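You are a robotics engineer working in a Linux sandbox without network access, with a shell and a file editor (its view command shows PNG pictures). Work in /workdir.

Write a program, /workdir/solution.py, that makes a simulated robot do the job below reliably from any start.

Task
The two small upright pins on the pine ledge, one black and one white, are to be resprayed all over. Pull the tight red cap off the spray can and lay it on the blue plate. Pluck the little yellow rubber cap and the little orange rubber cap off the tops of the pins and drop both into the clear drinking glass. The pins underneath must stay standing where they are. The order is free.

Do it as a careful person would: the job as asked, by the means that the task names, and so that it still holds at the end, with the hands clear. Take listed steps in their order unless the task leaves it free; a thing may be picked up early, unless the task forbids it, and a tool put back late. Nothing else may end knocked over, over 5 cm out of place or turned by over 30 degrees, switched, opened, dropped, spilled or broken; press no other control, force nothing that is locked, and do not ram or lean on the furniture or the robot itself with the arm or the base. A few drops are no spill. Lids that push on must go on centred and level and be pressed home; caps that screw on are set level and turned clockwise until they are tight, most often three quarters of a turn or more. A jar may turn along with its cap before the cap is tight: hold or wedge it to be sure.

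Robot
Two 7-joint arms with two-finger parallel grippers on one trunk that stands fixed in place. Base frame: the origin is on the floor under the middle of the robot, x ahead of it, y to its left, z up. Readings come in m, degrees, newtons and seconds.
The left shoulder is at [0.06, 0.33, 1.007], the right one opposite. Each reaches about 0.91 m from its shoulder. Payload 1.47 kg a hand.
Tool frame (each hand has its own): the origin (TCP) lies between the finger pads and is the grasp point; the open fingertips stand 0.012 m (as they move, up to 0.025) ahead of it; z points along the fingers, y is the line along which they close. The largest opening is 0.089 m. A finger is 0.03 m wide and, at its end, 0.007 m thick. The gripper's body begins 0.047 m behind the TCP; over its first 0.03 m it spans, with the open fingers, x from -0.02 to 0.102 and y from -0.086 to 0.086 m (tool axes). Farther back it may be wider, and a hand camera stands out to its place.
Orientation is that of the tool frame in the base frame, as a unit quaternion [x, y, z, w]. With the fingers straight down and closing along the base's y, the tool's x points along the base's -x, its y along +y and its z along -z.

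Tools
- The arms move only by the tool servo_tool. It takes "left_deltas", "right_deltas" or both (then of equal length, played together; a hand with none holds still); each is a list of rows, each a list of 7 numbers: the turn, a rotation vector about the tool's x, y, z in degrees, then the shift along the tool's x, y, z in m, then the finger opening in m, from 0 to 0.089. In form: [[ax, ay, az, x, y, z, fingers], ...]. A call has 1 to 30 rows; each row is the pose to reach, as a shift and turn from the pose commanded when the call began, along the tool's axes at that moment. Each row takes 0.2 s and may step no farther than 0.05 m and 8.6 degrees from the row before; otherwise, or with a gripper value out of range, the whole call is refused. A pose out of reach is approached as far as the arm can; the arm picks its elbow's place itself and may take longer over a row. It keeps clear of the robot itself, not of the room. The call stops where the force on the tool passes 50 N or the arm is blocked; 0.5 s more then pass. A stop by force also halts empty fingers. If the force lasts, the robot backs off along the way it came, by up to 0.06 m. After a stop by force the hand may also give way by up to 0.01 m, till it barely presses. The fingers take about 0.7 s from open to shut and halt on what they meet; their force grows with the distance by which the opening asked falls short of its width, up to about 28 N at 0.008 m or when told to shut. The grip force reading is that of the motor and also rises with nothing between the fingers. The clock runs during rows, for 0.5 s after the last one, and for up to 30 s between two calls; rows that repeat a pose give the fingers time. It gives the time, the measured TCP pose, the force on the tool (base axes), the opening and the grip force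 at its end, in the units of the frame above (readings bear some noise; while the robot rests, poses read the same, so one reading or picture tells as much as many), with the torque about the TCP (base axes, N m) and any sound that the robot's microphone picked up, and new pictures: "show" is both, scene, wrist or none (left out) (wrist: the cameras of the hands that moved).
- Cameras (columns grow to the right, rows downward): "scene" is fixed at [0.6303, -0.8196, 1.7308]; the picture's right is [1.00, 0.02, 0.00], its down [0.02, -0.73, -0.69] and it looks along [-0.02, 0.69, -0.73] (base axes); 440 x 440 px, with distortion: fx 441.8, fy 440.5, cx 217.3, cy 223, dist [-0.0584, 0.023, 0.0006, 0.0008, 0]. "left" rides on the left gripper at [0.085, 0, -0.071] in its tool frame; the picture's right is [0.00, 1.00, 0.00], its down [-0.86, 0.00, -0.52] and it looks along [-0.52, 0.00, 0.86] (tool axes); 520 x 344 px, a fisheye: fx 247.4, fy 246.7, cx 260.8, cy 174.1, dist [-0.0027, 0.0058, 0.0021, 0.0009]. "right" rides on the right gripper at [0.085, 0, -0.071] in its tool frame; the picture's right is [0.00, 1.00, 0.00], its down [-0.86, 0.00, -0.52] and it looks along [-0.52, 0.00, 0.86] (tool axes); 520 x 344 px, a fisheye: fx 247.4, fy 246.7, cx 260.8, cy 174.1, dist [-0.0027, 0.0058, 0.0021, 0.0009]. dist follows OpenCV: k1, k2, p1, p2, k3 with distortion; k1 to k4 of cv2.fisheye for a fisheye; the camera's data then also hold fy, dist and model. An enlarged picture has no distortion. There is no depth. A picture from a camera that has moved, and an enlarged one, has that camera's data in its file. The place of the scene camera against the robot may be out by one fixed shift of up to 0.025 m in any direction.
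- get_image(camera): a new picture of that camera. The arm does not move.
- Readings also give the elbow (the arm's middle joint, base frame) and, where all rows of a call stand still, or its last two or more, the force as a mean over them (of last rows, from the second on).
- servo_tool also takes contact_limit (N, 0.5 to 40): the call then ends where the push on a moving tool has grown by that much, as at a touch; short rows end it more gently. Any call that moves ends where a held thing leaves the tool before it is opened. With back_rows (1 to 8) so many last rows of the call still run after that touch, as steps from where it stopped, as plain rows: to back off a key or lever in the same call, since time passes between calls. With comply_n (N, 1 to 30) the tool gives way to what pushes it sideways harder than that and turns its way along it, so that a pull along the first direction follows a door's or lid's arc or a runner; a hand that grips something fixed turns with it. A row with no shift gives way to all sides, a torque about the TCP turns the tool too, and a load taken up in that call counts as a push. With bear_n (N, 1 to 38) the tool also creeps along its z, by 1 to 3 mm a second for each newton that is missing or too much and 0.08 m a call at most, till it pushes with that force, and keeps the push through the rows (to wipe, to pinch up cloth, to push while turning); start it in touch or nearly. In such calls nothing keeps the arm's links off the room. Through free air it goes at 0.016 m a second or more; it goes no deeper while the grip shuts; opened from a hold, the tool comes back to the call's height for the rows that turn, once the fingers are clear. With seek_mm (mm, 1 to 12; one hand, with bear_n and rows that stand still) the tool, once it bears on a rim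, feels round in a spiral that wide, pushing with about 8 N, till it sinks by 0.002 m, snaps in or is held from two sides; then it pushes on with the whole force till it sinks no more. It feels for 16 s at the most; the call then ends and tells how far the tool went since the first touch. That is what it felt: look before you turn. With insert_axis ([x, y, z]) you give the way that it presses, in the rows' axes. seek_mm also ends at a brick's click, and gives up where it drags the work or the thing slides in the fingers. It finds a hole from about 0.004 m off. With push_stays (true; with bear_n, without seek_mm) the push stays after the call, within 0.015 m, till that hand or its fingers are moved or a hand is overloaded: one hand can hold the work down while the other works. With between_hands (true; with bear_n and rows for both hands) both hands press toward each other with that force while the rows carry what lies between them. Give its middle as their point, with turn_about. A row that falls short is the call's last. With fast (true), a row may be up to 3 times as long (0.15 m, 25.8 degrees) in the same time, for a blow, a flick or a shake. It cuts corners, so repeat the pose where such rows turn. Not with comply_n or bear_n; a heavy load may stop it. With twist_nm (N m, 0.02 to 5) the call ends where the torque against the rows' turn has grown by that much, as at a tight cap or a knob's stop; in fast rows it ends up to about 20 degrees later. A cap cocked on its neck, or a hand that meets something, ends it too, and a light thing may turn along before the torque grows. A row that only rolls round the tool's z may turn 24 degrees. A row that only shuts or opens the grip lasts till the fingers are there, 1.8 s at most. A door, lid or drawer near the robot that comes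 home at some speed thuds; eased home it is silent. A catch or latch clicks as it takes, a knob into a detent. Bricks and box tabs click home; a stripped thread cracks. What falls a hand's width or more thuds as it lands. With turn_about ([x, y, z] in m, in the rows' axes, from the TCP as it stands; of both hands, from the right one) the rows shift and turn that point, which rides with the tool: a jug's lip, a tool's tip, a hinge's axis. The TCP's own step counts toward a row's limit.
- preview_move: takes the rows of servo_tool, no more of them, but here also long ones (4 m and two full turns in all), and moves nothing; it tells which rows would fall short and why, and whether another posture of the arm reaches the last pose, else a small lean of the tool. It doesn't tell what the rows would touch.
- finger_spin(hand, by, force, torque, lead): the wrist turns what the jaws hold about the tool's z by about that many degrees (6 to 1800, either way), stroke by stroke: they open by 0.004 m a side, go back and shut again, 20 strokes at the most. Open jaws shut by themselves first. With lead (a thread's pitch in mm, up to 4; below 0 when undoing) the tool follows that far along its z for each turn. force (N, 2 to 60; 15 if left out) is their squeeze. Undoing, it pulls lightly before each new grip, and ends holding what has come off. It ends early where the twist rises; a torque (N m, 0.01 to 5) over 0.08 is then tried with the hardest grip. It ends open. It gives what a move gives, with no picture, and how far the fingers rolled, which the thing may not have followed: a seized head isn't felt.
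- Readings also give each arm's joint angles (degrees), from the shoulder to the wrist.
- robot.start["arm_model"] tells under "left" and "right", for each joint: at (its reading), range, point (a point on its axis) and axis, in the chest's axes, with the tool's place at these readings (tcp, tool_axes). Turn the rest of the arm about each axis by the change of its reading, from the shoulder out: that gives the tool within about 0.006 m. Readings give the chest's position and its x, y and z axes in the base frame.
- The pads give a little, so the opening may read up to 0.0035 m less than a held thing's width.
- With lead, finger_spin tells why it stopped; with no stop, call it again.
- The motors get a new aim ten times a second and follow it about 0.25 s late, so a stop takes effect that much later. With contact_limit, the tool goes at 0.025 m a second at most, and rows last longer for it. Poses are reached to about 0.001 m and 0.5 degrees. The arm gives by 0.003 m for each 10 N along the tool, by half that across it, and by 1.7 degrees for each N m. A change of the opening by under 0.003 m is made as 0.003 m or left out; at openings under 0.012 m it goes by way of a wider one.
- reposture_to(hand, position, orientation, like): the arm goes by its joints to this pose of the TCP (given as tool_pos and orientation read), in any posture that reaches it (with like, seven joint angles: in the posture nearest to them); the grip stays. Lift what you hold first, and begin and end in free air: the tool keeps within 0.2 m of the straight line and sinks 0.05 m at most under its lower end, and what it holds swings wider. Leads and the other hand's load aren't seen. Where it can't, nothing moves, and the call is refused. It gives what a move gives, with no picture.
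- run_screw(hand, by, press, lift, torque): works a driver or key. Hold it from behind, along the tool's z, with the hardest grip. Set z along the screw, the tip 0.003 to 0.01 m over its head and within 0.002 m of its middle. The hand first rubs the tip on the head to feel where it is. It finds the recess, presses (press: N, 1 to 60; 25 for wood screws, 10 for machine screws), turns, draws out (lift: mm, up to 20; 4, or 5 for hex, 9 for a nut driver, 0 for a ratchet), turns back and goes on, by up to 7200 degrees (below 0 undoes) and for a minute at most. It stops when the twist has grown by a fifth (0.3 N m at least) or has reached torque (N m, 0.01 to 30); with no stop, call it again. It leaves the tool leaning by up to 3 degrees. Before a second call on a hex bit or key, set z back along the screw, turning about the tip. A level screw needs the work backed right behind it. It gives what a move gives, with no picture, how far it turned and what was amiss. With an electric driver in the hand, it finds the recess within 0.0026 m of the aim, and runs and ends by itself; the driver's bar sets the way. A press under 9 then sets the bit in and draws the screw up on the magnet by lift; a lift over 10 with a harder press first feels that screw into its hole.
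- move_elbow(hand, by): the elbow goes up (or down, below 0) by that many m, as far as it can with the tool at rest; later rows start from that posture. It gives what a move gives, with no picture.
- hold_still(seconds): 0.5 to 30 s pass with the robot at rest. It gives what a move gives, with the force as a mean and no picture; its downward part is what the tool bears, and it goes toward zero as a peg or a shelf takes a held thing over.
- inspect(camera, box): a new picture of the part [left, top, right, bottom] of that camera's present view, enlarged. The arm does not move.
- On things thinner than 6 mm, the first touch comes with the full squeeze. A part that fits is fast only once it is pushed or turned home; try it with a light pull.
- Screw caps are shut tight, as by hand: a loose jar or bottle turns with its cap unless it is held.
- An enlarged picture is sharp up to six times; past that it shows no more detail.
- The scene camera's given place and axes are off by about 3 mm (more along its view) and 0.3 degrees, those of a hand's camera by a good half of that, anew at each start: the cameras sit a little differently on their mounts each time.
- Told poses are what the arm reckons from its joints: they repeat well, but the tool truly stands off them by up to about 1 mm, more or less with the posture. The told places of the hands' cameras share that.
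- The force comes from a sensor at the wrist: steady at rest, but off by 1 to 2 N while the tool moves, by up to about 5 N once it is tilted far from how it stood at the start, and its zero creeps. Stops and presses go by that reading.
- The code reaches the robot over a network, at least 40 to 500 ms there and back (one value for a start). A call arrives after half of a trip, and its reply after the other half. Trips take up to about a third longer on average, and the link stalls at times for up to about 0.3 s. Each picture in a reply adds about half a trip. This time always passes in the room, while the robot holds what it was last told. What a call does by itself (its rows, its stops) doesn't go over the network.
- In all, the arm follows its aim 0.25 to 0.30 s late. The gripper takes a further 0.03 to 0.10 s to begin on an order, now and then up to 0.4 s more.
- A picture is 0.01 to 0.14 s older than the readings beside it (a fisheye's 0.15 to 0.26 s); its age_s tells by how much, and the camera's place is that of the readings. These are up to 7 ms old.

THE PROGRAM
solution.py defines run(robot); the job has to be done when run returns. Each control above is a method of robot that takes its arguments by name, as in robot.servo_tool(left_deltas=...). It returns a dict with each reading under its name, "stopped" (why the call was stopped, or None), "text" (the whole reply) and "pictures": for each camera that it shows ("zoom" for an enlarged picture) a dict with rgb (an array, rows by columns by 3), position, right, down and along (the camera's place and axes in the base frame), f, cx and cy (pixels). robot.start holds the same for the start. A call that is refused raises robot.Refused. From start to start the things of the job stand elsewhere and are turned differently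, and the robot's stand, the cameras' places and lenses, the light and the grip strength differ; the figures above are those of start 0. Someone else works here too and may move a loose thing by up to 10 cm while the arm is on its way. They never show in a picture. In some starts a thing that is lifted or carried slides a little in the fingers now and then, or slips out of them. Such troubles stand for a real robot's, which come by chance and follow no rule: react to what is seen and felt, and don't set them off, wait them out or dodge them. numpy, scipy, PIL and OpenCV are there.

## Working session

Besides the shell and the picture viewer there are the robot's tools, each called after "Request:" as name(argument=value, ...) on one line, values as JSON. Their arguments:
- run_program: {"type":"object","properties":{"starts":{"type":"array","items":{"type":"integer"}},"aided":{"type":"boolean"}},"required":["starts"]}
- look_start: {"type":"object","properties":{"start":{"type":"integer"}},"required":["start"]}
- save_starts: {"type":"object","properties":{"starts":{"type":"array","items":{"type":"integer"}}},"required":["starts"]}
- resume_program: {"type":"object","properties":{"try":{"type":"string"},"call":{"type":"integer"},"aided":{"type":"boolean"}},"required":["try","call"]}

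Start 0 reads:
clock: 0.0
left_tool_pos: [0.306, 0.0959, 1.2847]
left_orientation: [0.0, 1.0, 0.001, 0.002]
left_contact_force: [0.0, 0.0, 0.0]
left_wrist_torque: [0.0, 0.0, 0.0]
left_finger_gap: 0.0889
left_grasp_force: 0.0
left_joint angles: [50.4, -11.1, -5.1, 73.6, -1.3, 117.5, -135.2]
left_elbow: [0.0601, 0.337, 1.3049]
right_tool_pos: [0.3377, -0.1993, 1.259]
right_orientation: [0.0, 1.0, -0.001, -0.001]
right_contact_force: [0.0, 0.0, 0.0]
right_wrist_torque: [0.0, 0.0, 0.0]
right_finger_gap: 0.0889
right_grasp_force: 0.1
right_joint angles: [70.5, -24.7, -27.4, 86.7, -12.3, 115.1, -140.0]
right_elbow: [0.0559, -0.414, 1.2929]
chest position: [0.0001, 0.0001, 1.0069]
chest axes: [[1.0, -0.0004, 0.0], [0.0004, 1.0, 0.0], [0.0, 0.0, 1.0]]
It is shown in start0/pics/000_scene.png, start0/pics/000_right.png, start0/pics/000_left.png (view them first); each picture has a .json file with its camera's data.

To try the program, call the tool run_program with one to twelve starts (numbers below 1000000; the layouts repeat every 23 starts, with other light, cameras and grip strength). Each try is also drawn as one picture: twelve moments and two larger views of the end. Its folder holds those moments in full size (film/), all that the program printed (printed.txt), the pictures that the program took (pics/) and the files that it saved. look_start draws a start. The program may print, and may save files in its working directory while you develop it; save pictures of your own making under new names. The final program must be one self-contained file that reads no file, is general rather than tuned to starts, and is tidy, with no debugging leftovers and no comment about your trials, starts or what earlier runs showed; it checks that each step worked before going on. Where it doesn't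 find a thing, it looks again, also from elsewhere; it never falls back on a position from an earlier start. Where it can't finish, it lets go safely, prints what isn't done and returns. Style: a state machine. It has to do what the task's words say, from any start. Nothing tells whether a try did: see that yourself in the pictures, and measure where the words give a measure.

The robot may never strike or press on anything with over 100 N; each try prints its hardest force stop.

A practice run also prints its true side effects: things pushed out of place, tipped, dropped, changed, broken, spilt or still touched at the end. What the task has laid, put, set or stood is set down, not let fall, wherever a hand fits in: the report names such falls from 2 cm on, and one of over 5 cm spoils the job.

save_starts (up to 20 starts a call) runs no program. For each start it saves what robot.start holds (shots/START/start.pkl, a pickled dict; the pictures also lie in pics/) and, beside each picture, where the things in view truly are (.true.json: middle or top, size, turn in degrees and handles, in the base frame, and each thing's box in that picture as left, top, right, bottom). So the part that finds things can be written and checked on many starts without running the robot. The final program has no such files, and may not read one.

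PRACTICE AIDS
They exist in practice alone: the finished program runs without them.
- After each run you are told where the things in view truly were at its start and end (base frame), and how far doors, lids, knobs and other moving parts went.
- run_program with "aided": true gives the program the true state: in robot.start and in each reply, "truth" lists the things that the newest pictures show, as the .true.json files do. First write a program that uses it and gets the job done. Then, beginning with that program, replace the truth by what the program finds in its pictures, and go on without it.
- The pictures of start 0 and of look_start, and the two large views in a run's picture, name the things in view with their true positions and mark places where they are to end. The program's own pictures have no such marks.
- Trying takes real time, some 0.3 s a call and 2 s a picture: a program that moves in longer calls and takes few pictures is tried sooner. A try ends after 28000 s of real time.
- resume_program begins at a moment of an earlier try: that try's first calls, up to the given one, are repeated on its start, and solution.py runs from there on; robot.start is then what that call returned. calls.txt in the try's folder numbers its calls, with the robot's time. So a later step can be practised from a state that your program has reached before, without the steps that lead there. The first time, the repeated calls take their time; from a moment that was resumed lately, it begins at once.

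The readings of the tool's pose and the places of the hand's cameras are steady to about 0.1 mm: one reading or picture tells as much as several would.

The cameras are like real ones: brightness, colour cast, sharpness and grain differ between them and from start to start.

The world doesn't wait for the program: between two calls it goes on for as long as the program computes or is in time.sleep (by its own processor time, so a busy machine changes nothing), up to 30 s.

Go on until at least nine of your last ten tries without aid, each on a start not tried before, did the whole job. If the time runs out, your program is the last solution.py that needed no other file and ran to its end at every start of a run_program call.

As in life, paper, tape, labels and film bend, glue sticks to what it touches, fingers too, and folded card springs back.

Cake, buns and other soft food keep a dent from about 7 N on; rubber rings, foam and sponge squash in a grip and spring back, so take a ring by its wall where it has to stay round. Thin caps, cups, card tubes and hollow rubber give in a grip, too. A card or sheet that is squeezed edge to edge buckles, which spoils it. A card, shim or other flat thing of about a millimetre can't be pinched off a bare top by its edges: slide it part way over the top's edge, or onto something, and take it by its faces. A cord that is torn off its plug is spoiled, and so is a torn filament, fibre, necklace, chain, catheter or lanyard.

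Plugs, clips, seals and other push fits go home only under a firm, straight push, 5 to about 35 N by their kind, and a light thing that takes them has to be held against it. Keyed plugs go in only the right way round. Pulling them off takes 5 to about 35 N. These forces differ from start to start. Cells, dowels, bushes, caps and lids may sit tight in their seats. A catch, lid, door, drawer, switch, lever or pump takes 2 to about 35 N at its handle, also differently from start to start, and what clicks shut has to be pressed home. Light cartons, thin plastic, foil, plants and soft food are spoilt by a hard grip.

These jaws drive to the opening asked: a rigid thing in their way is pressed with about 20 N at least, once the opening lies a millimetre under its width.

```bash
cd /workdir; ls -laR . | head -50; cat start0/pics/*.json; nproc; free -g; python3 -c "import sys, numpy, scipy, cv2, PIL; print(sys.version, numpy.__version__, scipy.__version__, cv2.__version__, PIL.__version__)"
```

```text
.:
total 16
drwxr-xr-x  4 agent agent 4096 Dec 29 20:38 .
drwxr-xr-x 22 root  root  4096 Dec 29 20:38 ..
drwxr-xr-x  2 agent agent 4096 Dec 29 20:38 pics
drwxr-xr-x  3 agent agent 4096 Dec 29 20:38 start0

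./pics:
total 8
drwxr-xr-x 2 agent agent 4096 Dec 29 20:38 .
drwxr-xr-x 4 agent agent 4096 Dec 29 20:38 ..

./start0:
total 12
drwxr-xr-x 3 agent agent 4096 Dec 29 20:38 .
drwxr-xr-x 4 agent agent 4096 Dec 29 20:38 ..
drwxr-xr-x 2 agent agent 4096 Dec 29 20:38 pics

./start0/pics:
total 784
drwxr-xr-x 2 agent agent   4096 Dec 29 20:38 .
drwxr-xr-x 3 agent agent   4096 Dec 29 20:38 ..
-rw-r--r-- 1 agent agent    271 Jan  1  1970 000_left.json
-rw-r--r-- 1 agent agent 228190 Jan  1  1970 000_left.png
-rw-r--r-- 1 agent agent    269 Jan  1  1970 000_right.json
-rw-r--r-- 1 agent agent 281605 Jan  1  1970 000_right.png
-rw-r--r-- 1 agent agent    275 Jan  1  1970 000_scene.json
-rw-r--r-- 1 agent agent 269907 Jan  1  1970 000_scene.png
{"position": [0.2207, 0.0963, 1.3548], "right": [0.0008, 1.0, 0.0019], "down": [0.8551, -0.0017, 0.5185], "along": [0.5185, 0.0012, -0.8551], "f": 247.4, "cx": 260.8, "cy": 174.1, "fy": 246.7, "dist": [-0.0027, 0.0058, 0.0021, 0.0009], "model": "fisheye", "age_s": 0.225}{"position": [0.252, -0.1989, 1.33], "right": [0.001, 1.0, -0.0023], "down": [0.8571, 0.0004, 0.5151], "along": [0.5151, -0.0025, -0.8571], "f": 247.4, "cx": 260.8, "cy": 174.1, "fy": 246.7, "dist": [-0.0027, 0.0058, 0.0021, 0.0009], "model": "fisheye", "age_s": 0.225}{"position": [0.6303, -0.8196, 1.7308], "right": [0.9997, 0.0238, 0.0], "down": [0.0173, -0.7269, -0.6865], "along": [-0.0163, 0.6863, -0.7271], "f": 441.8, "cx": 217.3, "cy": 223.0, "fy": 440.5, "dist": [-0.0584, 0.023, 0.0006, 0.0008, 0], "model": "radial", "age_s": 0.036}2
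               total        used        free      shared  buff/cache   available
Mem:               3           0           3           0           0           3
Swap:              0           0           0
3.13.15 (main, Aug  5 2026, 12:25:43) [GCC 15.3.0] 2.3.5 1.16.1 4.12.0 12.3.0
```

View /workdir/start0/pics/000_scene.png

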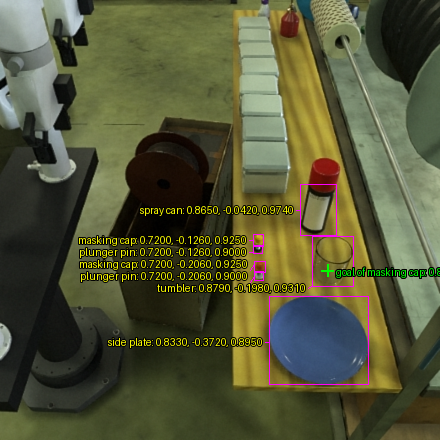

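View /workdir/start0/pics/000_right.png

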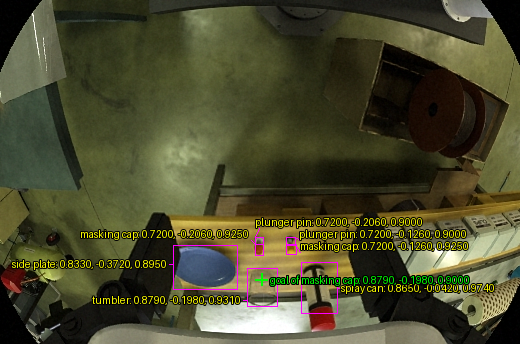

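View /workdir/start0/pics/000_left.png

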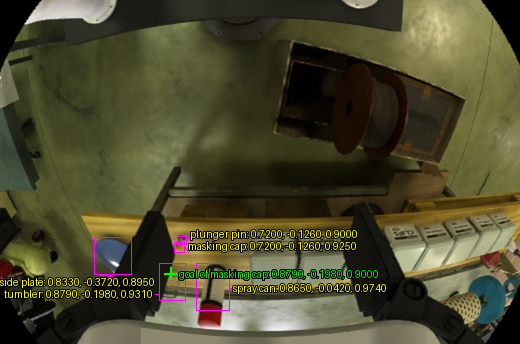

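Request:
save_starts(starts=[0,1,2,3,4,5,6,7,8,9,10,11])

```text
shots/0: start.pkl, pics/000_scene.true.json, pics/000_right.true.json, pics/000_left.true.json
shots/1: start.pkl, pics/000_scene.true.json, pics/000_right.true.json, pics/000_left.true.json
shots/2: start.pkl, pics/000_scene.true.json, pics/000_right.true.json, pics/000_left.true.json
shots/3: start.pkl, pics/000_scene.true.json, pics/000_right.true.json, pics/000_left.true.json
shots/4: start.pkl, pics/000_scene.true.json, pics/000_right.true.json, pics/000_left.true.json
shots/5: start.pkl, pics/000_scene.true.json, pics/000_right.true.json, pics/000_left.true.json
shots/6: start.pkl, pics/000_scene.true.json, pics/000_right.true.json, pics/000_left.true.json
shots/7: start.pkl, pics/000_scene.true.json, pics/000_right.true.json, pics/000_left.true.json
shots/8: start.pkl, pics/000_scene.true.json, pics/000_right.true.json, pics/000_left.true.json
shots/9: start.pkl, pics/000_scene.true.json, pics/000_right.true.json, pics/000_left.true.json
shots/10: start.pkl, pics/000_scene.true.json, pics/000_right.true.json, pics/000_left.true.json
shots/11: start.pkl, pics/000_scene.true.json, pics/000_right.true.json, pics/000_left.true.json
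```

```bash
cd /workdir; ls shots/0 shots/0/pics; cat shots/0/pics/000_scene.true.json; echo; python3 -c "
import pickle, numpy as np
s=pickle.load(open('shots/0/start.pkl','rb'))
def show(d,ind=0):
    for k,v in d.items():
        if isinstance(v,dict):
            print(' '*ind+str(k)+':'); show(v,ind+2)
        elif isinstance(v,np.ndarray) and v.size>20: print(' '*ind+str(k),v.shape,v.dtype)
        else: print(' '*ind+str(k),repr(v))
show(s)
"
```

```text
shots/0:
pics
start.pkl

shots/0/pics:
000_left.json
000_left.png
000_left.true.json
000_right.json
000_right.png
000_right.true.json
000_scene.json
000_scene.png
000_scene.true.json
{"time_s": 0.0, "things": [{"name": "spray can", "centre": [0.865, -0.042, 0.974], "size": [0.066, 0.066, 0.179], "yaw": 102.0, "tilt": 0, "foot_top_z": [0.885, 1.064], "box": [300, 184, 336, 235]}, {"name": "side plate", "centre": [0.833, -0.372, 0.895], "size": [0.2, 0.197, 0.02], "yaw": -177.0, "tilt": 0, "foot_top_z": [0.885, 0.905], "box": [269, 296, 368, 384]}, {"name": "masking cap", "centre": [0.72, -0.126, 0.925], "size": [0.024, 0.023, 0.02], "yaw": 180.0, "tilt": 0, "foot_top_z": [0.915, 0.935], "box": [253, 234, 263, 246]}, {"name": "tumbler", "centre": [0.879, -0.198, 0.931], "size": [0.08, 0.078, 0.092], "yaw": -83.0, "tilt": 0, "foot_top_z": [0.885, 0.977], "box": [312, 236, 353, 286]}, {"name": "masking cap", "centre": [0.72, -0.206, 0.925], "size": [0.024, 0.023, 0.02], "yaw": 180.0, "tilt": 0, "foot_top_z": [0.915, 0.935], "box": [254, 261, 265, 272]}, {"name": "plunger pin", "centre": [0.72, -0.126, 0.9], "size": [0.022, 0.022, 0.03], "yaw": 180.0, "tilt": 0, "foot_top_z": [0.885, 0.915], "box": [253, 245, 262, 253]}, {"name": "plunger pin", "centre": [0.72, -0.206, 0.9], "size": [0.022, 0.022, 0.03], "yaw": 180.0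, "tilt": 0, "foot_top_z": [0.885, 0.915], "box": [254, 271, 263, 280]}]}
stopped None
text 'clock: 0.0\nleft_tool_pos: [0.306, 0.0959, 1.2847]\nleft_orientation: [0.0, 1.0, 0.001, 0.002]\nleft_contact_force: [0.0, 0.0, 0.0]\nleft_wrist_torque: [0.0, 0.0, 0.0]\nleft_finger_gap: 0.0889\nleft_grasp_force: 0.0\nleft_joint angles: [50.4, -11.1, -5.1, 73.6, -1.3, 117.5, -135.2]\nleft_elbow: [0.0601, 0.337, 1.3049]\nright_tool_pos: [0.3377, -0.1993, 1.259]\nright_orientation: [0.0, 1.0, -0.001, -0.001]\nright_contact_force: [0.0, 0.0, 0.0]\nright_wrist_torque: [0.0, 0.0, 0.0]\nright_finger_gap: 0.0889\nright_grasp_force: 0.1\nright_joint angles: [70.5, -24.7, -27.4, 86.7, -12.3, 115.1, -140.0]\nright_elbow: [0.0559, -0.414, 1.2929]\nchest position: [0.0001, 0.0001, 1.0069]\nchest axes: [[1.0, -0.0004, 0.0], [0.0004, 1.0, 0.0], [0.0, 0.0, 1.0]]'
clock 0.0
left_tool_pos [0.306, 0.0959, 1.2847]
left_orientation [0.0, 1.0, 0.001, 0.002]
left_contact_force [0.0, 0.0, 0.0]
left_wrist_torque [0.0, 0.0, 0.0]
left_finger_gap 0.0889
left_grasp_force 0.0
left_joint angles [50.4, -11.1, -5.1, 73.6, -1.3, 117.5, -135.2]
left_elbow [0.0601, 0.337, 1.3049]
right_tool_pos [0.3377, -0.1993, 1.259]
right_orientation [0.0, 1.0, -0.001, -0.001]
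right_contact_force [0.0, 0.0, 0.0]
right_wrist_torque [0.0, 0.0, 0.0]
right_finger_gap 0.0889
right_grasp_force 0.1
right_joint angles [70.5, -24.7, -27.4, 86.7, -12.3, 115.1, -140.0]
right_elbow [0.0559, -0.414, 1.2929]
chest position [0.0001, 0.0001, 1.0069]
chest axes [[1.0, -0.0004, 0.0], [0.0004, 1.0, 0.0], [0.0, 0.0, 1.0]]
pictures:
  scene:
    position array([ 0.6303, -0.8196,  1.7308])
    right array([0.9997, 0.0238, 0.    ])
    down array([ 0.0173, -0.7269, -0.6865])
    along array([-0.0163,  0.6863, -0.7271])
    f 441.8
    cx 217.3
    cy 223.0
    fy 440.5
    dist array([-0.0584,  0.023 ,  0.0006,  0.0008,  0.    ])
    model 'radial'
    age_s 0.036
    rgb (440, 440, 3) uint8
  right:
    position array([ 0.252 , -0.1989,  1.33  ])
    right array([ 0.001 ,  1.    , -0.0023])
    down array([8.571e-01, 4.000e-04, 5.151e-01])
    along array([ 0.5151, -0.0025, -0.8571])
    f 247.4
    cx 260.8
    cy 174.1
    fy 246.7
    dist array([-0.0027,  0.0058,  0.0021,  0.0009])
    model 'fisheye'
    age_s 0.225
    rgb (344, 520, 3) uint8
  left:
    position array([0.2207, 0.0963, 1.3548])
    right array([8.0e-04, 1.0e+00, 1.9e-03])
    down array([ 0.8551, -0.0017,  0.5185])
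    along array([ 0.5185,  0.0012, -0.8551])
    f 247.4
    cx 260.8
    cy 174.1
    fy 246.7
    dist array([-0.0027,  0.0058,  0.0021,  0.0009])
    model 'fisheye'
    age_s 0.225
    rgb (344, 520, 3) uint8
arm_model:
  left:
    at [50.43, -11.13, -5.14, 73.57, -1.34, 117.47, -135.21]
    range [[-175.0, 175.0], [-116.0, 118.0], [-175.0, 175.0], [-3.0, 181.0], [-175.0, 175.0], [-95.0, 178.0], [-175.0, 175.0]]
    point [[0.06, 0.33, 0.0], [0.06, 0.33, 0.0], [0.024, 0.3736, 0.2875], [0.0603, 0.337, 0.2976], [0.2513, 0.149, 0.5245], [0.2513, 0.149, 0.5245], [0.3055, 0.0957, 0.4276]]
    axis [[0.0, 0.0, -1.0], [0.7708, 0.6371, 0.0], [0.123, -0.1488, -0.9812], [0.7118, 0.7022, -0.0173], [-0.6286, 0.6258, -0.4619], [0.7042, 0.71, 0.0034], [-0.0029, -0.002, 1.0]]
    slides [False, False, False, False, False, False, False]
    tcp [0.3059, 0.096, 0.2778]
    tool_axes [[-1.0, -0.0004, -0.0029], [-0.0004, 1.0, 0.002], [0.0029, 0.002, -1.0]]
  right:
    at [70.51, -24.74, -27.41, 86.74, -12.32, 115.13, -139.98]
    range [[-175.0, 175.0], [-116.0, 118.0], [-175.0, 175.0], [-3.0, 181.0], [-175.0, 175.0], [-95.0, 178.0], [-175.0, 175.0]]
    point [[0.06, -0.33, 0.0], [0.06, -0.33, 0.0], [0.0191, -0.4456, 0.2661], [0.056, -0.4138, 0.2856], [0.2798, -0.2473, 0.499], [0.2798, -0.2473, 0.499], [0.3378, -0.1986, 0.4018]]
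    axis [[0.0, 0.0, 1.0], [-0.9427, 0.3337, 0.0], [-0.1397, -0.3946, 0.9082], [-0.6973, 0.6904, 0.1927], [0.694, 0.583, 0.4226], [-0.643, 0.7659, -0.0007], [-0.0013, -0.002, -1.0]]
    slides [False, False, False, False, False, False, False]
    tcp [0.3376, -0.1989, 0.252]
    tool_axes [[-1.0, 0.0002, 0.0013], [0.0002, 1.0, -0.002], [-0.0013, -0.002, -1.0]]
```

```bash
cd /workdir; cat > dump.py <<'E'
import json,glob,sys,pickle
import numpy as np
for s in sys.argv[1:]:
    st=pickle.load(open(f'shots/{s}/start.pkl','rb'))
    print('start',s,'L',st['left_tool_pos'],'R',st['right_tool_pos'],'chest',st['chest position'],'cam',st['pictures']['scene']['position'],st['pictures']['scene']['along'],st['pictures']['scene']['f'],st['pictures']['scene']['rgb'].shape,st['pictures']['left']['f'],st['pictures']['left']['rgb'].shape)
    seen={}
    for c in ['scene','left','right']:
        for t in json.load(open(f'shots/{s}/pics/000_{c}.true.json'))['things']:
            seen.setdefault((t['name'],tuple(t['centre'])),(t,[]))[1].append(c)
    for k,(t,c) in sorted(seen.items()):
        print('   ',t['name'],t['centre'],t['size'],t['yaw'],t['foot_top_z'],c)
E
python3 dump.py 0 1 2 3 4 5 6 7 8 9 10 11
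python3 -c "
from PIL import Image
W=Image.new('RGB',(440*4,440*3))
for i in range(12):
    W.paste(Image.open(f'shots/{i}/pics/000_scene.png'),(i%4*440,i//4*440))
W.save('pics/m_scene.png')
"
```

```text
start 0 L [0.306, 0.0959, 1.2847] R [0.3377, -0.1993, 1.259] chest [0.0001, 0.0001, 1.0069] cam [ 0.6303 -0.8196  1.7308] [-0.0163  0.6863 -0.7271] 441.8 (440, 440, 3) 247.4 (344, 520, 3)
    masking cap [0.72, -0.206, 0.925] [0.024, 0.023, 0.02] 180.0 [0.915, 0.935] ['scene', 'left', 'right']
    masking cap [0.72, -0.126, 0.925] [0.024, 0.023, 0.02] 180.0 [0.915, 0.935] ['scene', 'left', 'right']
    plunger pin [0.72, -0.206, 0.9] [0.022, 0.022, 0.03] 180.0 [0.885, 0.915] ['scene', 'left', 'right']
    plunger pin [0.72, -0.126, 0.9] [0.022, 0.022, 0.03] 180.0 [0.885, 0.915] ['scene', 'left', 'right']
    side plate [0.833, -0.372, 0.895] [0.2, 0.197, 0.02] -177.0 [0.885, 0.905] ['scene', 'left', 'right']
    spray can [0.865, -0.042, 0.974] [0.066, 0.066, 0.179] 102.0 [0.885, 1.064] ['scene', 'left', 'right']
    tumbler [0.879, -0.198, 0.931] [0.08, 0.078, 0.092] -83.0 [0.885, 0.977] ['scene', 'left', 'right']
start 1 L [0.3076, 0.0888, 1.2664] R [0.3398, -0.1945, 1.1969] chest [-0.0001, 0.0001, 1.0069] cam [ 0.7279 -0.9015  1.6288] [-0.1225  0.7579 -0.6408] 443.6 (440, 440, 3) 247.4 (344, 520, 3)
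    lid [0.698, -0.035, 1.058] [0.066, 0.066, 0.051] 98.0 [1.032, 1.084] ['scene', 'left', 'right']
    masking cap [0.72, -0.22, 0.925] [0.024, 0.023, 0.02] -180.0 [0.915, 0.935] ['scene', 'left', 'right']
    masking cap [0.72, -0.14, 0.925] [0.024, 0.023, 0.02] -180.0 [0.915, 0.935] ['scene', 'left', 'right']
    plunger pin [0.72, -0.22, 0.9] [0.022, 0.022, 0.03] -180.0 [0.885, 0.915] ['scene', 'left', 'right']
    plunger pin [0.72, -0.14, 0.9] [0.022, 0.022, 0.03] -180.0 [0.885, 0.915] ['scene', 'left', 'right']
    side plate [0.771, -0.374, 0.895] [0.2, 0.197, 0.02] -67.0 [0.885, 0.905] ['scene', 'left', 'right']
    spray can [0.698, -0.035, 0.974] [0.066, 0.066, 0.179] 98.0 [0.885, 1.064] ['scene', 'left', 'right']
    tumbler [0.856, -0.057, 0.931] [0.08, 0.078, 0.092] -151.0 [0.885, 0.977] ['scene', 'left', 'right']
start 2 L [0.2887, 0.5146, 1.2735] R [0.3319, -0.2092, 1.2107] chest [0.0001, 0.0001, 1.0069] cam [ 0.4216 -0.7751  1.8541] [ 0.2633  0.5771 -0.773 ] 478.9 (440, 440, 3) 247.4 (344, 520, 3)
    masking cap [0.72, -0.157, 0.925] [0.024, 0.023, 0.02] -180.0 [0.915, 0.935] ['scene', 'left', 'right']
    masking cap [0.72, -0.077, 0.925] [0.024, 0.023, 0.02] -180.0 [0.915, 0.935] ['scene', 'left', 'right']
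    plunger pin [0.72, -0.157, 0.9] [0.022, 0.022, 0.03] -180.0 [0.885, 0.915] ['scene', 'left', 'right']
    plunger pin [0.72, -0.077, 0.9] [0.022, 0.022, 0.03] -180.0 [0.885, 0.915] ['scene', 'left', 'right']
    side plate [0.897, -0.418, 0.895] [0.2, 0.197, 0.02] -110.0 [0.885, 0.905] ['scene', 'left', 'right']
    spray can [0.74, 0.049, 0.974] [0.066, 0.066, 0.179] 114.0 [0.885, 1.064] ['scene', 'left', 'right']
    tumbler [0.873, -0.13, 0.931] [0.08, 0.078, 0.092] -164.0 [0.885, 0.977] ['scene', 'left', 'right']
start 3 L [0.2722, 0.5331, 1.2846] R [0.3071, -0.0914, 1.2819] chest [-0.0, -0.0001, 1.0069] cam [ 0.3157 -0.7797  1.752 ] [ 0.3313  0.6455 -0.6882] 467.3 (440, 440, 3) 247.4 (344, 520, 3)
    masking cap [0.72, -0.085, 0.925] [0.024, 0.023, 0.02] 180.0 [0.915, 0.935] ['scene', 'left', 'right']
    masking cap [0.72, -0.005, 0.925] [0.024, 0.023, 0.02] 180.0 [0.915, 0.935] ['scene', 'left', 'right']
    plunger pin [0.72, -0.085, 0.9] [0.022, 0.022, 0.03] 180.0 [0.885, 0.915] ['scene', 'left', 'right']
    plunger pin [0.72, -0.005, 0.9] [0.022, 0.022, 0.03] 180.0 [0.885, 0.915] ['scene', 'left', 'right']
    side plate [0.838, -0.368, 0.895] [0.2, 0.197, 0.02] -21.0 [0.885, 0.905] ['scene', 'left', 'right']
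    spray can [0.714, 0.126, 0.974] [0.066, 0.066, 0.179] -152.0 [0.885, 1.064] ['scene', 'left', 'right']
    tumbler [0.863, -0.108, 0.931] [0.08, 0.078, 0.092] 151.0 [0.885, 0.977] ['scene', 'left', 'right']
start 4 L [0.3479, 0.179, 1.2408] R [0.3031, -0.1038, 1.2752] chest [-0.0001, 0.0001, 1.0071] cam [0.4545 0.484  1.6936] [ 0.302  -0.6664 -0.6817] 557.5 (440, 440, 3) 247.4 (344, 520, 3)
    masking cap [0.72, -0.119, 0.925] [0.024, 0.023, 0.02] 180.0 [0.915, 0.935] ['scene', 'left', 'right']
    masking cap [0.72, -0.039, 0.925] [0.024, 0.023, 0.02] 180.0 [0.915, 0.935] ['scene', 'left', 'right']
    plunger pin [0.72, -0.119, 0.9] [0.022, 0.022, 0.03] 180.0 [0.885, 0.915] ['scene', 'left', 'right']
    plunger pin [0.72, -0.039, 0.9] [0.022, 0.022, 0.03] 180.0 [0.885, 0.915] ['scene', 'left', 'right']
    side plate [0.799, -0.308, 0.895] [0.2, 0.197, 0.02] -146.0 [0.885, 0.905] ['scene', 'left', 'right']
    spray can [0.816, 0.103, 0.974] [0.066, 0.066, 0.179] 110.0 [0.885, 1.064] ['scene', 'left', 'right']
    tumbler [0.92, -0.061, 0.931] [0.08, 0.078, 0.092] 25.0 [0.885, 0.977] ['scene', 'left', 'right']
start 5 L [0.3749, 0.1129, 1.2363] R [0.3136, -0.2335, 1.203] chest [-0.0001, 0.0001, 1.0068] cam [0.4855 0.2722 1.7988] [ 0.2937 -0.5047 -0.8118] 523.9 (440, 440, 3) 247.4 (344, 520, 3)
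    masking cap [0.72, -0.264, 0.925] [0.024, 0.023, 0.02] 180.0 [0.915, 0.935] ['scene', 'left', 'right']
    masking cap [0.72, -0.184, 0.925] [0.024, 0.023, 0.02] 180.0 [0.915, 0.935] ['scene', 'left', 'right']
    plunger pin [0.72, -0.264, 0.9] [0.022, 0.022, 0.03] 180.0 [0.885, 0.915] ['scene', 'left', 'right']
    plunger pin [0.72, -0.184, 0.9] [0.022, 0.022, 0.03] 180.0 [0.885, 0.915] ['scene', 'left', 'right']
    side plate [0.829, -0.441, 0.895] [0.2, 0.197, 0.02] 96.0 [0.885, 0.905] ['scene', 'left', 'right']
    spray can [0.869, 0.019, 0.974] [0.066, 0.066, 0.179] 0.0 [0.885, 1.064] ['scene', 'left', 'right']
    tumbler [0.8, -0.238, 0.931] [0.08, 0.078, 0.092] 76.0 [0.885, 0.977] ['scene', 'left', 'right']
start 6 L [0.3731, 0.1176, 1.2422] R [0.4008, -0.282, 1.2437] chest [0.0, 0.0001, 1.007] cam [ 0.5361 -0.9462  1.5408] [ 0.1375  0.8085 -0.5722] 434.0 (440, 440, 3) 247.4 (344, 520, 3)
    lid [0.722, -0.034, 1.058] [0.066, 0.066, 0.051] -150.0 [1.032, 1.084] ['scene', 'left', 'right']
    masking cap [0.72, -0.246, 0.925] [0.024, 0.023, 0.02] 180.0 [0.915, 0.935] ['scene', 'left', 'right']
    masking cap [0.72, -0.166, 0.925] [0.024, 0.023, 0.02] 180.0 [0.915, 0.935] ['scene', 'left', 'right']
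    plunger pin [0.72, -0.246, 0.9] [0.022, 0.022, 0.03] 180.0 [0.885, 0.915] ['scene', 'left', 'right']
    plunger pin [0.72, -0.166, 0.9] [0.022, 0.022, 0.03] 180.0 [0.885, 0.915] ['scene', 'left', 'right']
    side plate [0.754, -0.423, 0.895] [0.2, 0.197, 0.02] -96.0 [0.885, 0.905] ['scene', 'left', 'right']
    spray can [0.722, -0.034, 0.974] [0.066, 0.066, 0.179] -150.0 [0.885, 1.064] ['scene', 'left', 'right']
    tumbler [0.835, -0.138, 0.931] [0.08, 0.078, 0.092] 129.0 [0.885, 0.977] ['scene', 'left', 'right']
start 7 L [0.2867, 0.5163, 1.2865] R [0.3389, -0.1956, 1.2249] chest [-0.0, -0.0001, 1.007] cam [ 0.2446 -0.53    1.9457] [ 0.4536  0.3809 -0.8057] 512.2 (440, 440, 3) 247.4 (344, 520, 3)
    masking cap [0.72, -0.203, 0.925] [0.024, 0.023, 0.02] -180.0 [0.915, 0.935] ['scene', 'left', 'right']
    masking cap [0.72, -0.123, 0.925] [0.024, 0.023, 0.02] -180.0 [0.915, 0.935] ['scene', 'left', 'right']
    plunger pin [0.72, -0.203, 0.9] [0.022, 0.022, 0.03] -180.0 [0.885, 0.915] ['scene', 'left', 'right']
    plunger pin [0.72, -0.123, 0.9] [0.022, 0.022, 0.03] -180.0 [0.885, 0.915] ['scene', 'left', 'right']
    side plate [0.818, -0.373, 0.895] [0.2, 0.197, 0.02] -147.0 [0.885, 0.905] ['scene', 'left', 'right']
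    spray can [0.878, 0.082, 0.974] [0.066, 0.066, 0.179] -116.0 [0.885, 1.064] ['scene', 'left', 'right']
    tumbler [0.906, -0.105, 0.931] [0.08, 0.078, 0.092] 38.0 [0.885, 0.977] ['scene', 'left', 'right']
start 8 L [0.3356, 0.2012, 1.2602] R [0.3691, -0.1303, 1.206] chest [0.0001, -0.0, 1.007] cam [0.866  0.9957 1.718 ] [-0.2146 -0.7985 -0.5624] 547.0 (440, 440, 3) 247.4 (344, 520, 3)
    masking cap [0.751, -0.09, 0.925] [0.024, 0.023, 0.02] 180.0 [0.915, 0.935] ['scene', 'left', 'right']
    masking cap [0.751, -0.01, 0.925] [0.024, 0.023, 0.02] 180.0 [0.915, 0.935] ['scene', 'left', 'right']
    plunger pin [0.751, -0.09, 0.9] [0.022, 0.022, 0.03] 180.0 [0.885, 0.915] ['scene', 'left', 'right']
    plunger pin [0.751, -0.01, 0.9] [0.022, 0.022, 0.03] 180.0 [0.885, 0.915] ['scene', 'left', 'right']
    side plate [0.814, -0.314, 0.895] [0.2, 0.197, 0.02] 2.0 [0.885, 0.905] ['scene', 'left', 'right']
    spray can [0.922, 0.243, 0.974] [0.066, 0.066, 0.179] -167.0 [0.885, 1.064] ['scene', 'left', 'right']
    tumbler [0.839, -0.011, 0.931] [0.08, 0.078, 0.092] 10.0 [0.885, 0.977] ['scene', 'left', 'right']
start 9 L [0.3374, 0.1976, 1.2453] R [0.3077, -0.0886, 1.2745] chest [0.0, 0.0, 1.0073] cam [0.559  0.4911 1.6979] [-0.0047 -0.6201 -0.7845] 421.7 (440, 440, 3) 247.4 (344, 520, 3)
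    fixings tub [0.595, 0.283, 0.935] [0.116, 0.124, 0.1] -90.0 [0.885, 0.985] ['scene', 'left', 'right']
    lid [0.628, 0.103, 1.058] [0.066, 0.066, 0.051] -68.0 [1.032, 1.084] ['scene', 'left', 'right']
    masking cap [0.57, -0.052, 0.925] [0.024, 0.023, 0.02] 180.0 [0.915, 0.935] ['scene', 'left', 'right']
    masking cap [0.57, 0.028, 0.925] [0.024, 0.023, 0.02] 180.0 [0.915, 0.935] ['scene', 'left', 'right']
    plunger pin [0.57, -0.052, 0.9] [0.022, 0.022, 0.03] 180.0 [0.885, 0.915] ['scene', 'left', 'right']
    plunger pin [0.57, 0.028, 0.9] [0.022, 0.022, 0.03] 180.0 [0.885, 0.915] ['scene', 'left', 'right']
    side plate [0.743, -0.109, 0.895] [0.2, 0.197, 0.02] 13.0 [0.885, 0.905] ['scene', 'left', 'right']
    spray can [0.628, 0.103, 0.974] [0.066, 0.066, 0.179] -68.0 [0.885, 1.064] ['scene', 'left', 'right']
    tumbler [0.77, 0.137, 0.931] [0.08, 0.078, 0.092] -160.0 [0.885, 0.977] ['scene', 'left', 'right']
start 10 L [0.3802, 0.0952, 1.1751] R [0.3255, -0.2176, 1.2] chest [-0.0001, -0.0001, 1.007] cam [0.3523 0.421  1.5832] [ 0.442  -0.7137 -0.5434] 557.5 (440, 440, 3) 247.4 (344, 520, 3)
    fixings tub [0.745, 0.065, 0.935] [0.116, 0.124, 0.1] -90.0 [0.885, 0.985] ['scene', 'left', 'right']
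    fixings tub [0.748, 0.19, 0.935] [0.116, 0.124, 0.1] -90.0 [0.885, 0.985] ['scene', 'left', 'right']
    lid [0.743, -0.125, 1.058] [0.066, 0.066, 0.051] -90.0 [1.032, 1.084] ['scene', 'left', 'right']
    masking cap [0.72, -0.27, 0.925] [0.024, 0.023, 0.02] -180.0 [0.915, 0.935] ['scene', 'left', 'right']
    masking cap [0.72, -0.19, 0.925] [0.024, 0.023, 0.02] -180.0 [0.915, 0.935] ['scene', 'left', 'right']
    plunger pin [0.72, -0.27, 0.9] [0.022, 0.022, 0.03] -180.0 [0.885, 0.915] ['scene', 'left', 'right']
    plunger pin [0.72, -0.19, 0.9] [0.022, 0.022, 0.03] -180.0 [0.885, 0.915] ['scene', 'left', 'right']
    side plate [0.892, -0.423, 0.895] [0.2, 0.197, 0.02] 152.0 [0.885, 0.905] ['scene', 'left', 'right']
    spray can [0.743, -0.125, 0.974] [0.066, 0.066, 0.179] -90.0 [0.885, 1.064] ['scene', 'left', 'right']
    tumbler [0.867, -0.097, 0.931] [0.08, 0.078, 0.092] 118.0 [0.885, 0.977] ['scene', 'left', 'right']
start 11 L [0.353, 0.1685, 1.2126] R [0.3619, -0.1486, 1.2359] chest [-0.0001, -0.0, 1.007] cam [0.9273 0.5609 2.1017] [-0.24   -0.4518 -0.8592] 553.5 (440, 440, 3) 247.4 (344, 520, 3)
    masking cap [0.72, -0.14, 0.925] [0.024, 0.023, 0.02] 180.0 [0.915, 0.935] ['scene', 'left', 'right']
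    masking cap [0.72, -0.06, 0.925] [0.024, 0.023, 0.02] 180.0 [0.915, 0.935] ['scene', 'left', 'right']
    plunger pin [0.72, -0.14, 0.9] [0.022, 0.022, 0.03] 180.0 [0.885, 0.915] ['scene', 'left', 'right']
    plunger pin [0.72, -0.06, 0.9] [0.022, 0.022, 0.03] 180.0 [0.885, 0.915] ['scene', 'left', 'right']
    side plate [0.818, -0.41, 0.895] [0.2, 0.197, 0.02] 39.0 [0.885, 0.905] ['scene', 'left', 'right']
    spray can [0.91, 0.174, 0.974] [0.066, 0.066, 0.179] 154.0 [0.885, 1.064] ['scene', 'left', 'right']
    tumbler [0.832, -0.155, 0.931] [0.08, 0.078, 0.092] -137.0 [0.885, 0.977] ['scene', 'left', 'right']
```

View /workdir/pics/m_scene.png

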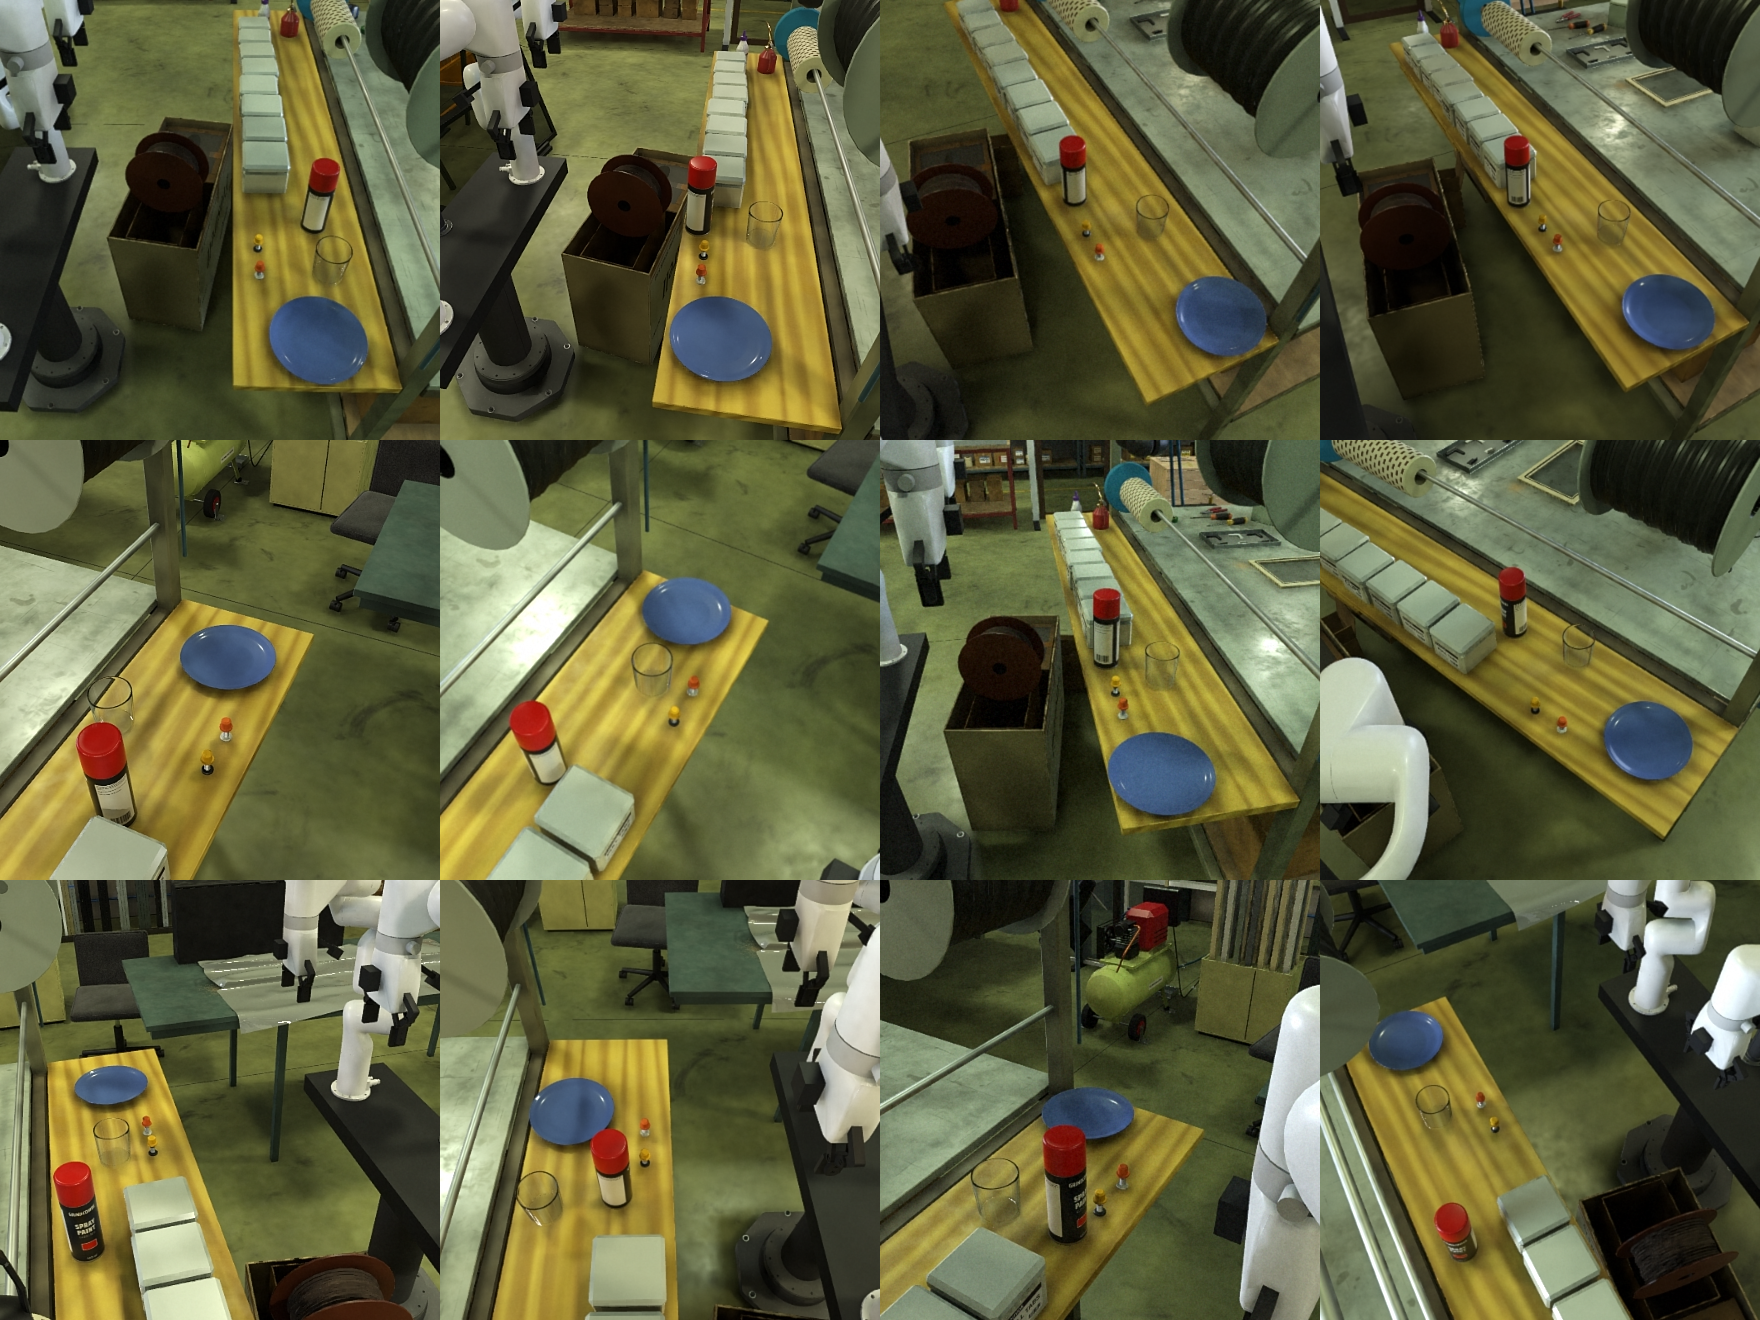

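Request:
save_starts(starts=[12,13,14,15,16,17,18,19,20,21,22,23,24,25,26,27,28,29,30,31])

```text
shots/12: start.pkl, pics/000_scene.true.json, pics/000_right.true.json, pics/000_left.true.json
shots/13: start.pkl, pics/000_scene.true.json, pics/000_right.true.json, pics/000_left.true.json
shots/14: start.pkl, pics/000_scene.true.json, pics/000_right.true.json, pics/000_left.true.json
shots/15: start.pkl, pics/000_scene.true.json, pics/000_right.true.json, pics/000_left.true.json
shots/16: start.pkl, pics/000_scene.true.json, pics/000_right.true.json, pics/000_left.true.json
shots/17: start.pkl, pics/000_scene.true.json, pics/000_right.true.json, pics/000_left.true.json
shots/18: start.pkl, pics/000_scene.true.json, pics/000_right.true.json, pics/000_left.true.json
shots/19: start.pkl, pics/000_scene.true.json, pics/000_right.true.json, pics/000_left.true.json
shots/20: start.pkl, pics/000_scene.true.json, pics/000_right.true.json, pics/000_left.true.json
shots/21: start.pkl, pics/000_scene.true.json, pics/000_right.true.json, pics/000_left.true.json
shots/22: start.pkl, pics/000_scene.true.json, pics/000_right.true.json, pics/000_left.true.json
shots/23: start.pkl, pics/000_scene.true.json, pics/000_right.true.json, pics/000_left.true.json
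shots/24: start.pkl, pics/000_scene.true.json, pics/000_right.true.json, pics/000_left.true.json
shots/25: start.pkl, pics/000_scene.true.json, pics/000_right.true.json, pics/000_left.true.json
shots/26: start.pkl, pics/000_scene.true.json, pics/000_right.true.json, pics/000_left.true.json
shots/27: start.pkl, pics/000_scene.true.json, pics/000_right.true.json, pics/000_left.true.json
shots/28: start.pkl, pics/000_scene.true.json, pics/000_right.true.json, pics/000_left.true.json
shots/29: start.pkl, pics/000_scene.true.json, pics/000_right.true.json, pics/000_left.true.json
shots/30: start.pkl, pics/000_scene.true.json, pics/000_right.true.json, pics/000_left.true.json
shots/31: start.pkl, pics/000_scene.true.json, pics/000_right.true.json, pics/000_left.true.json
```

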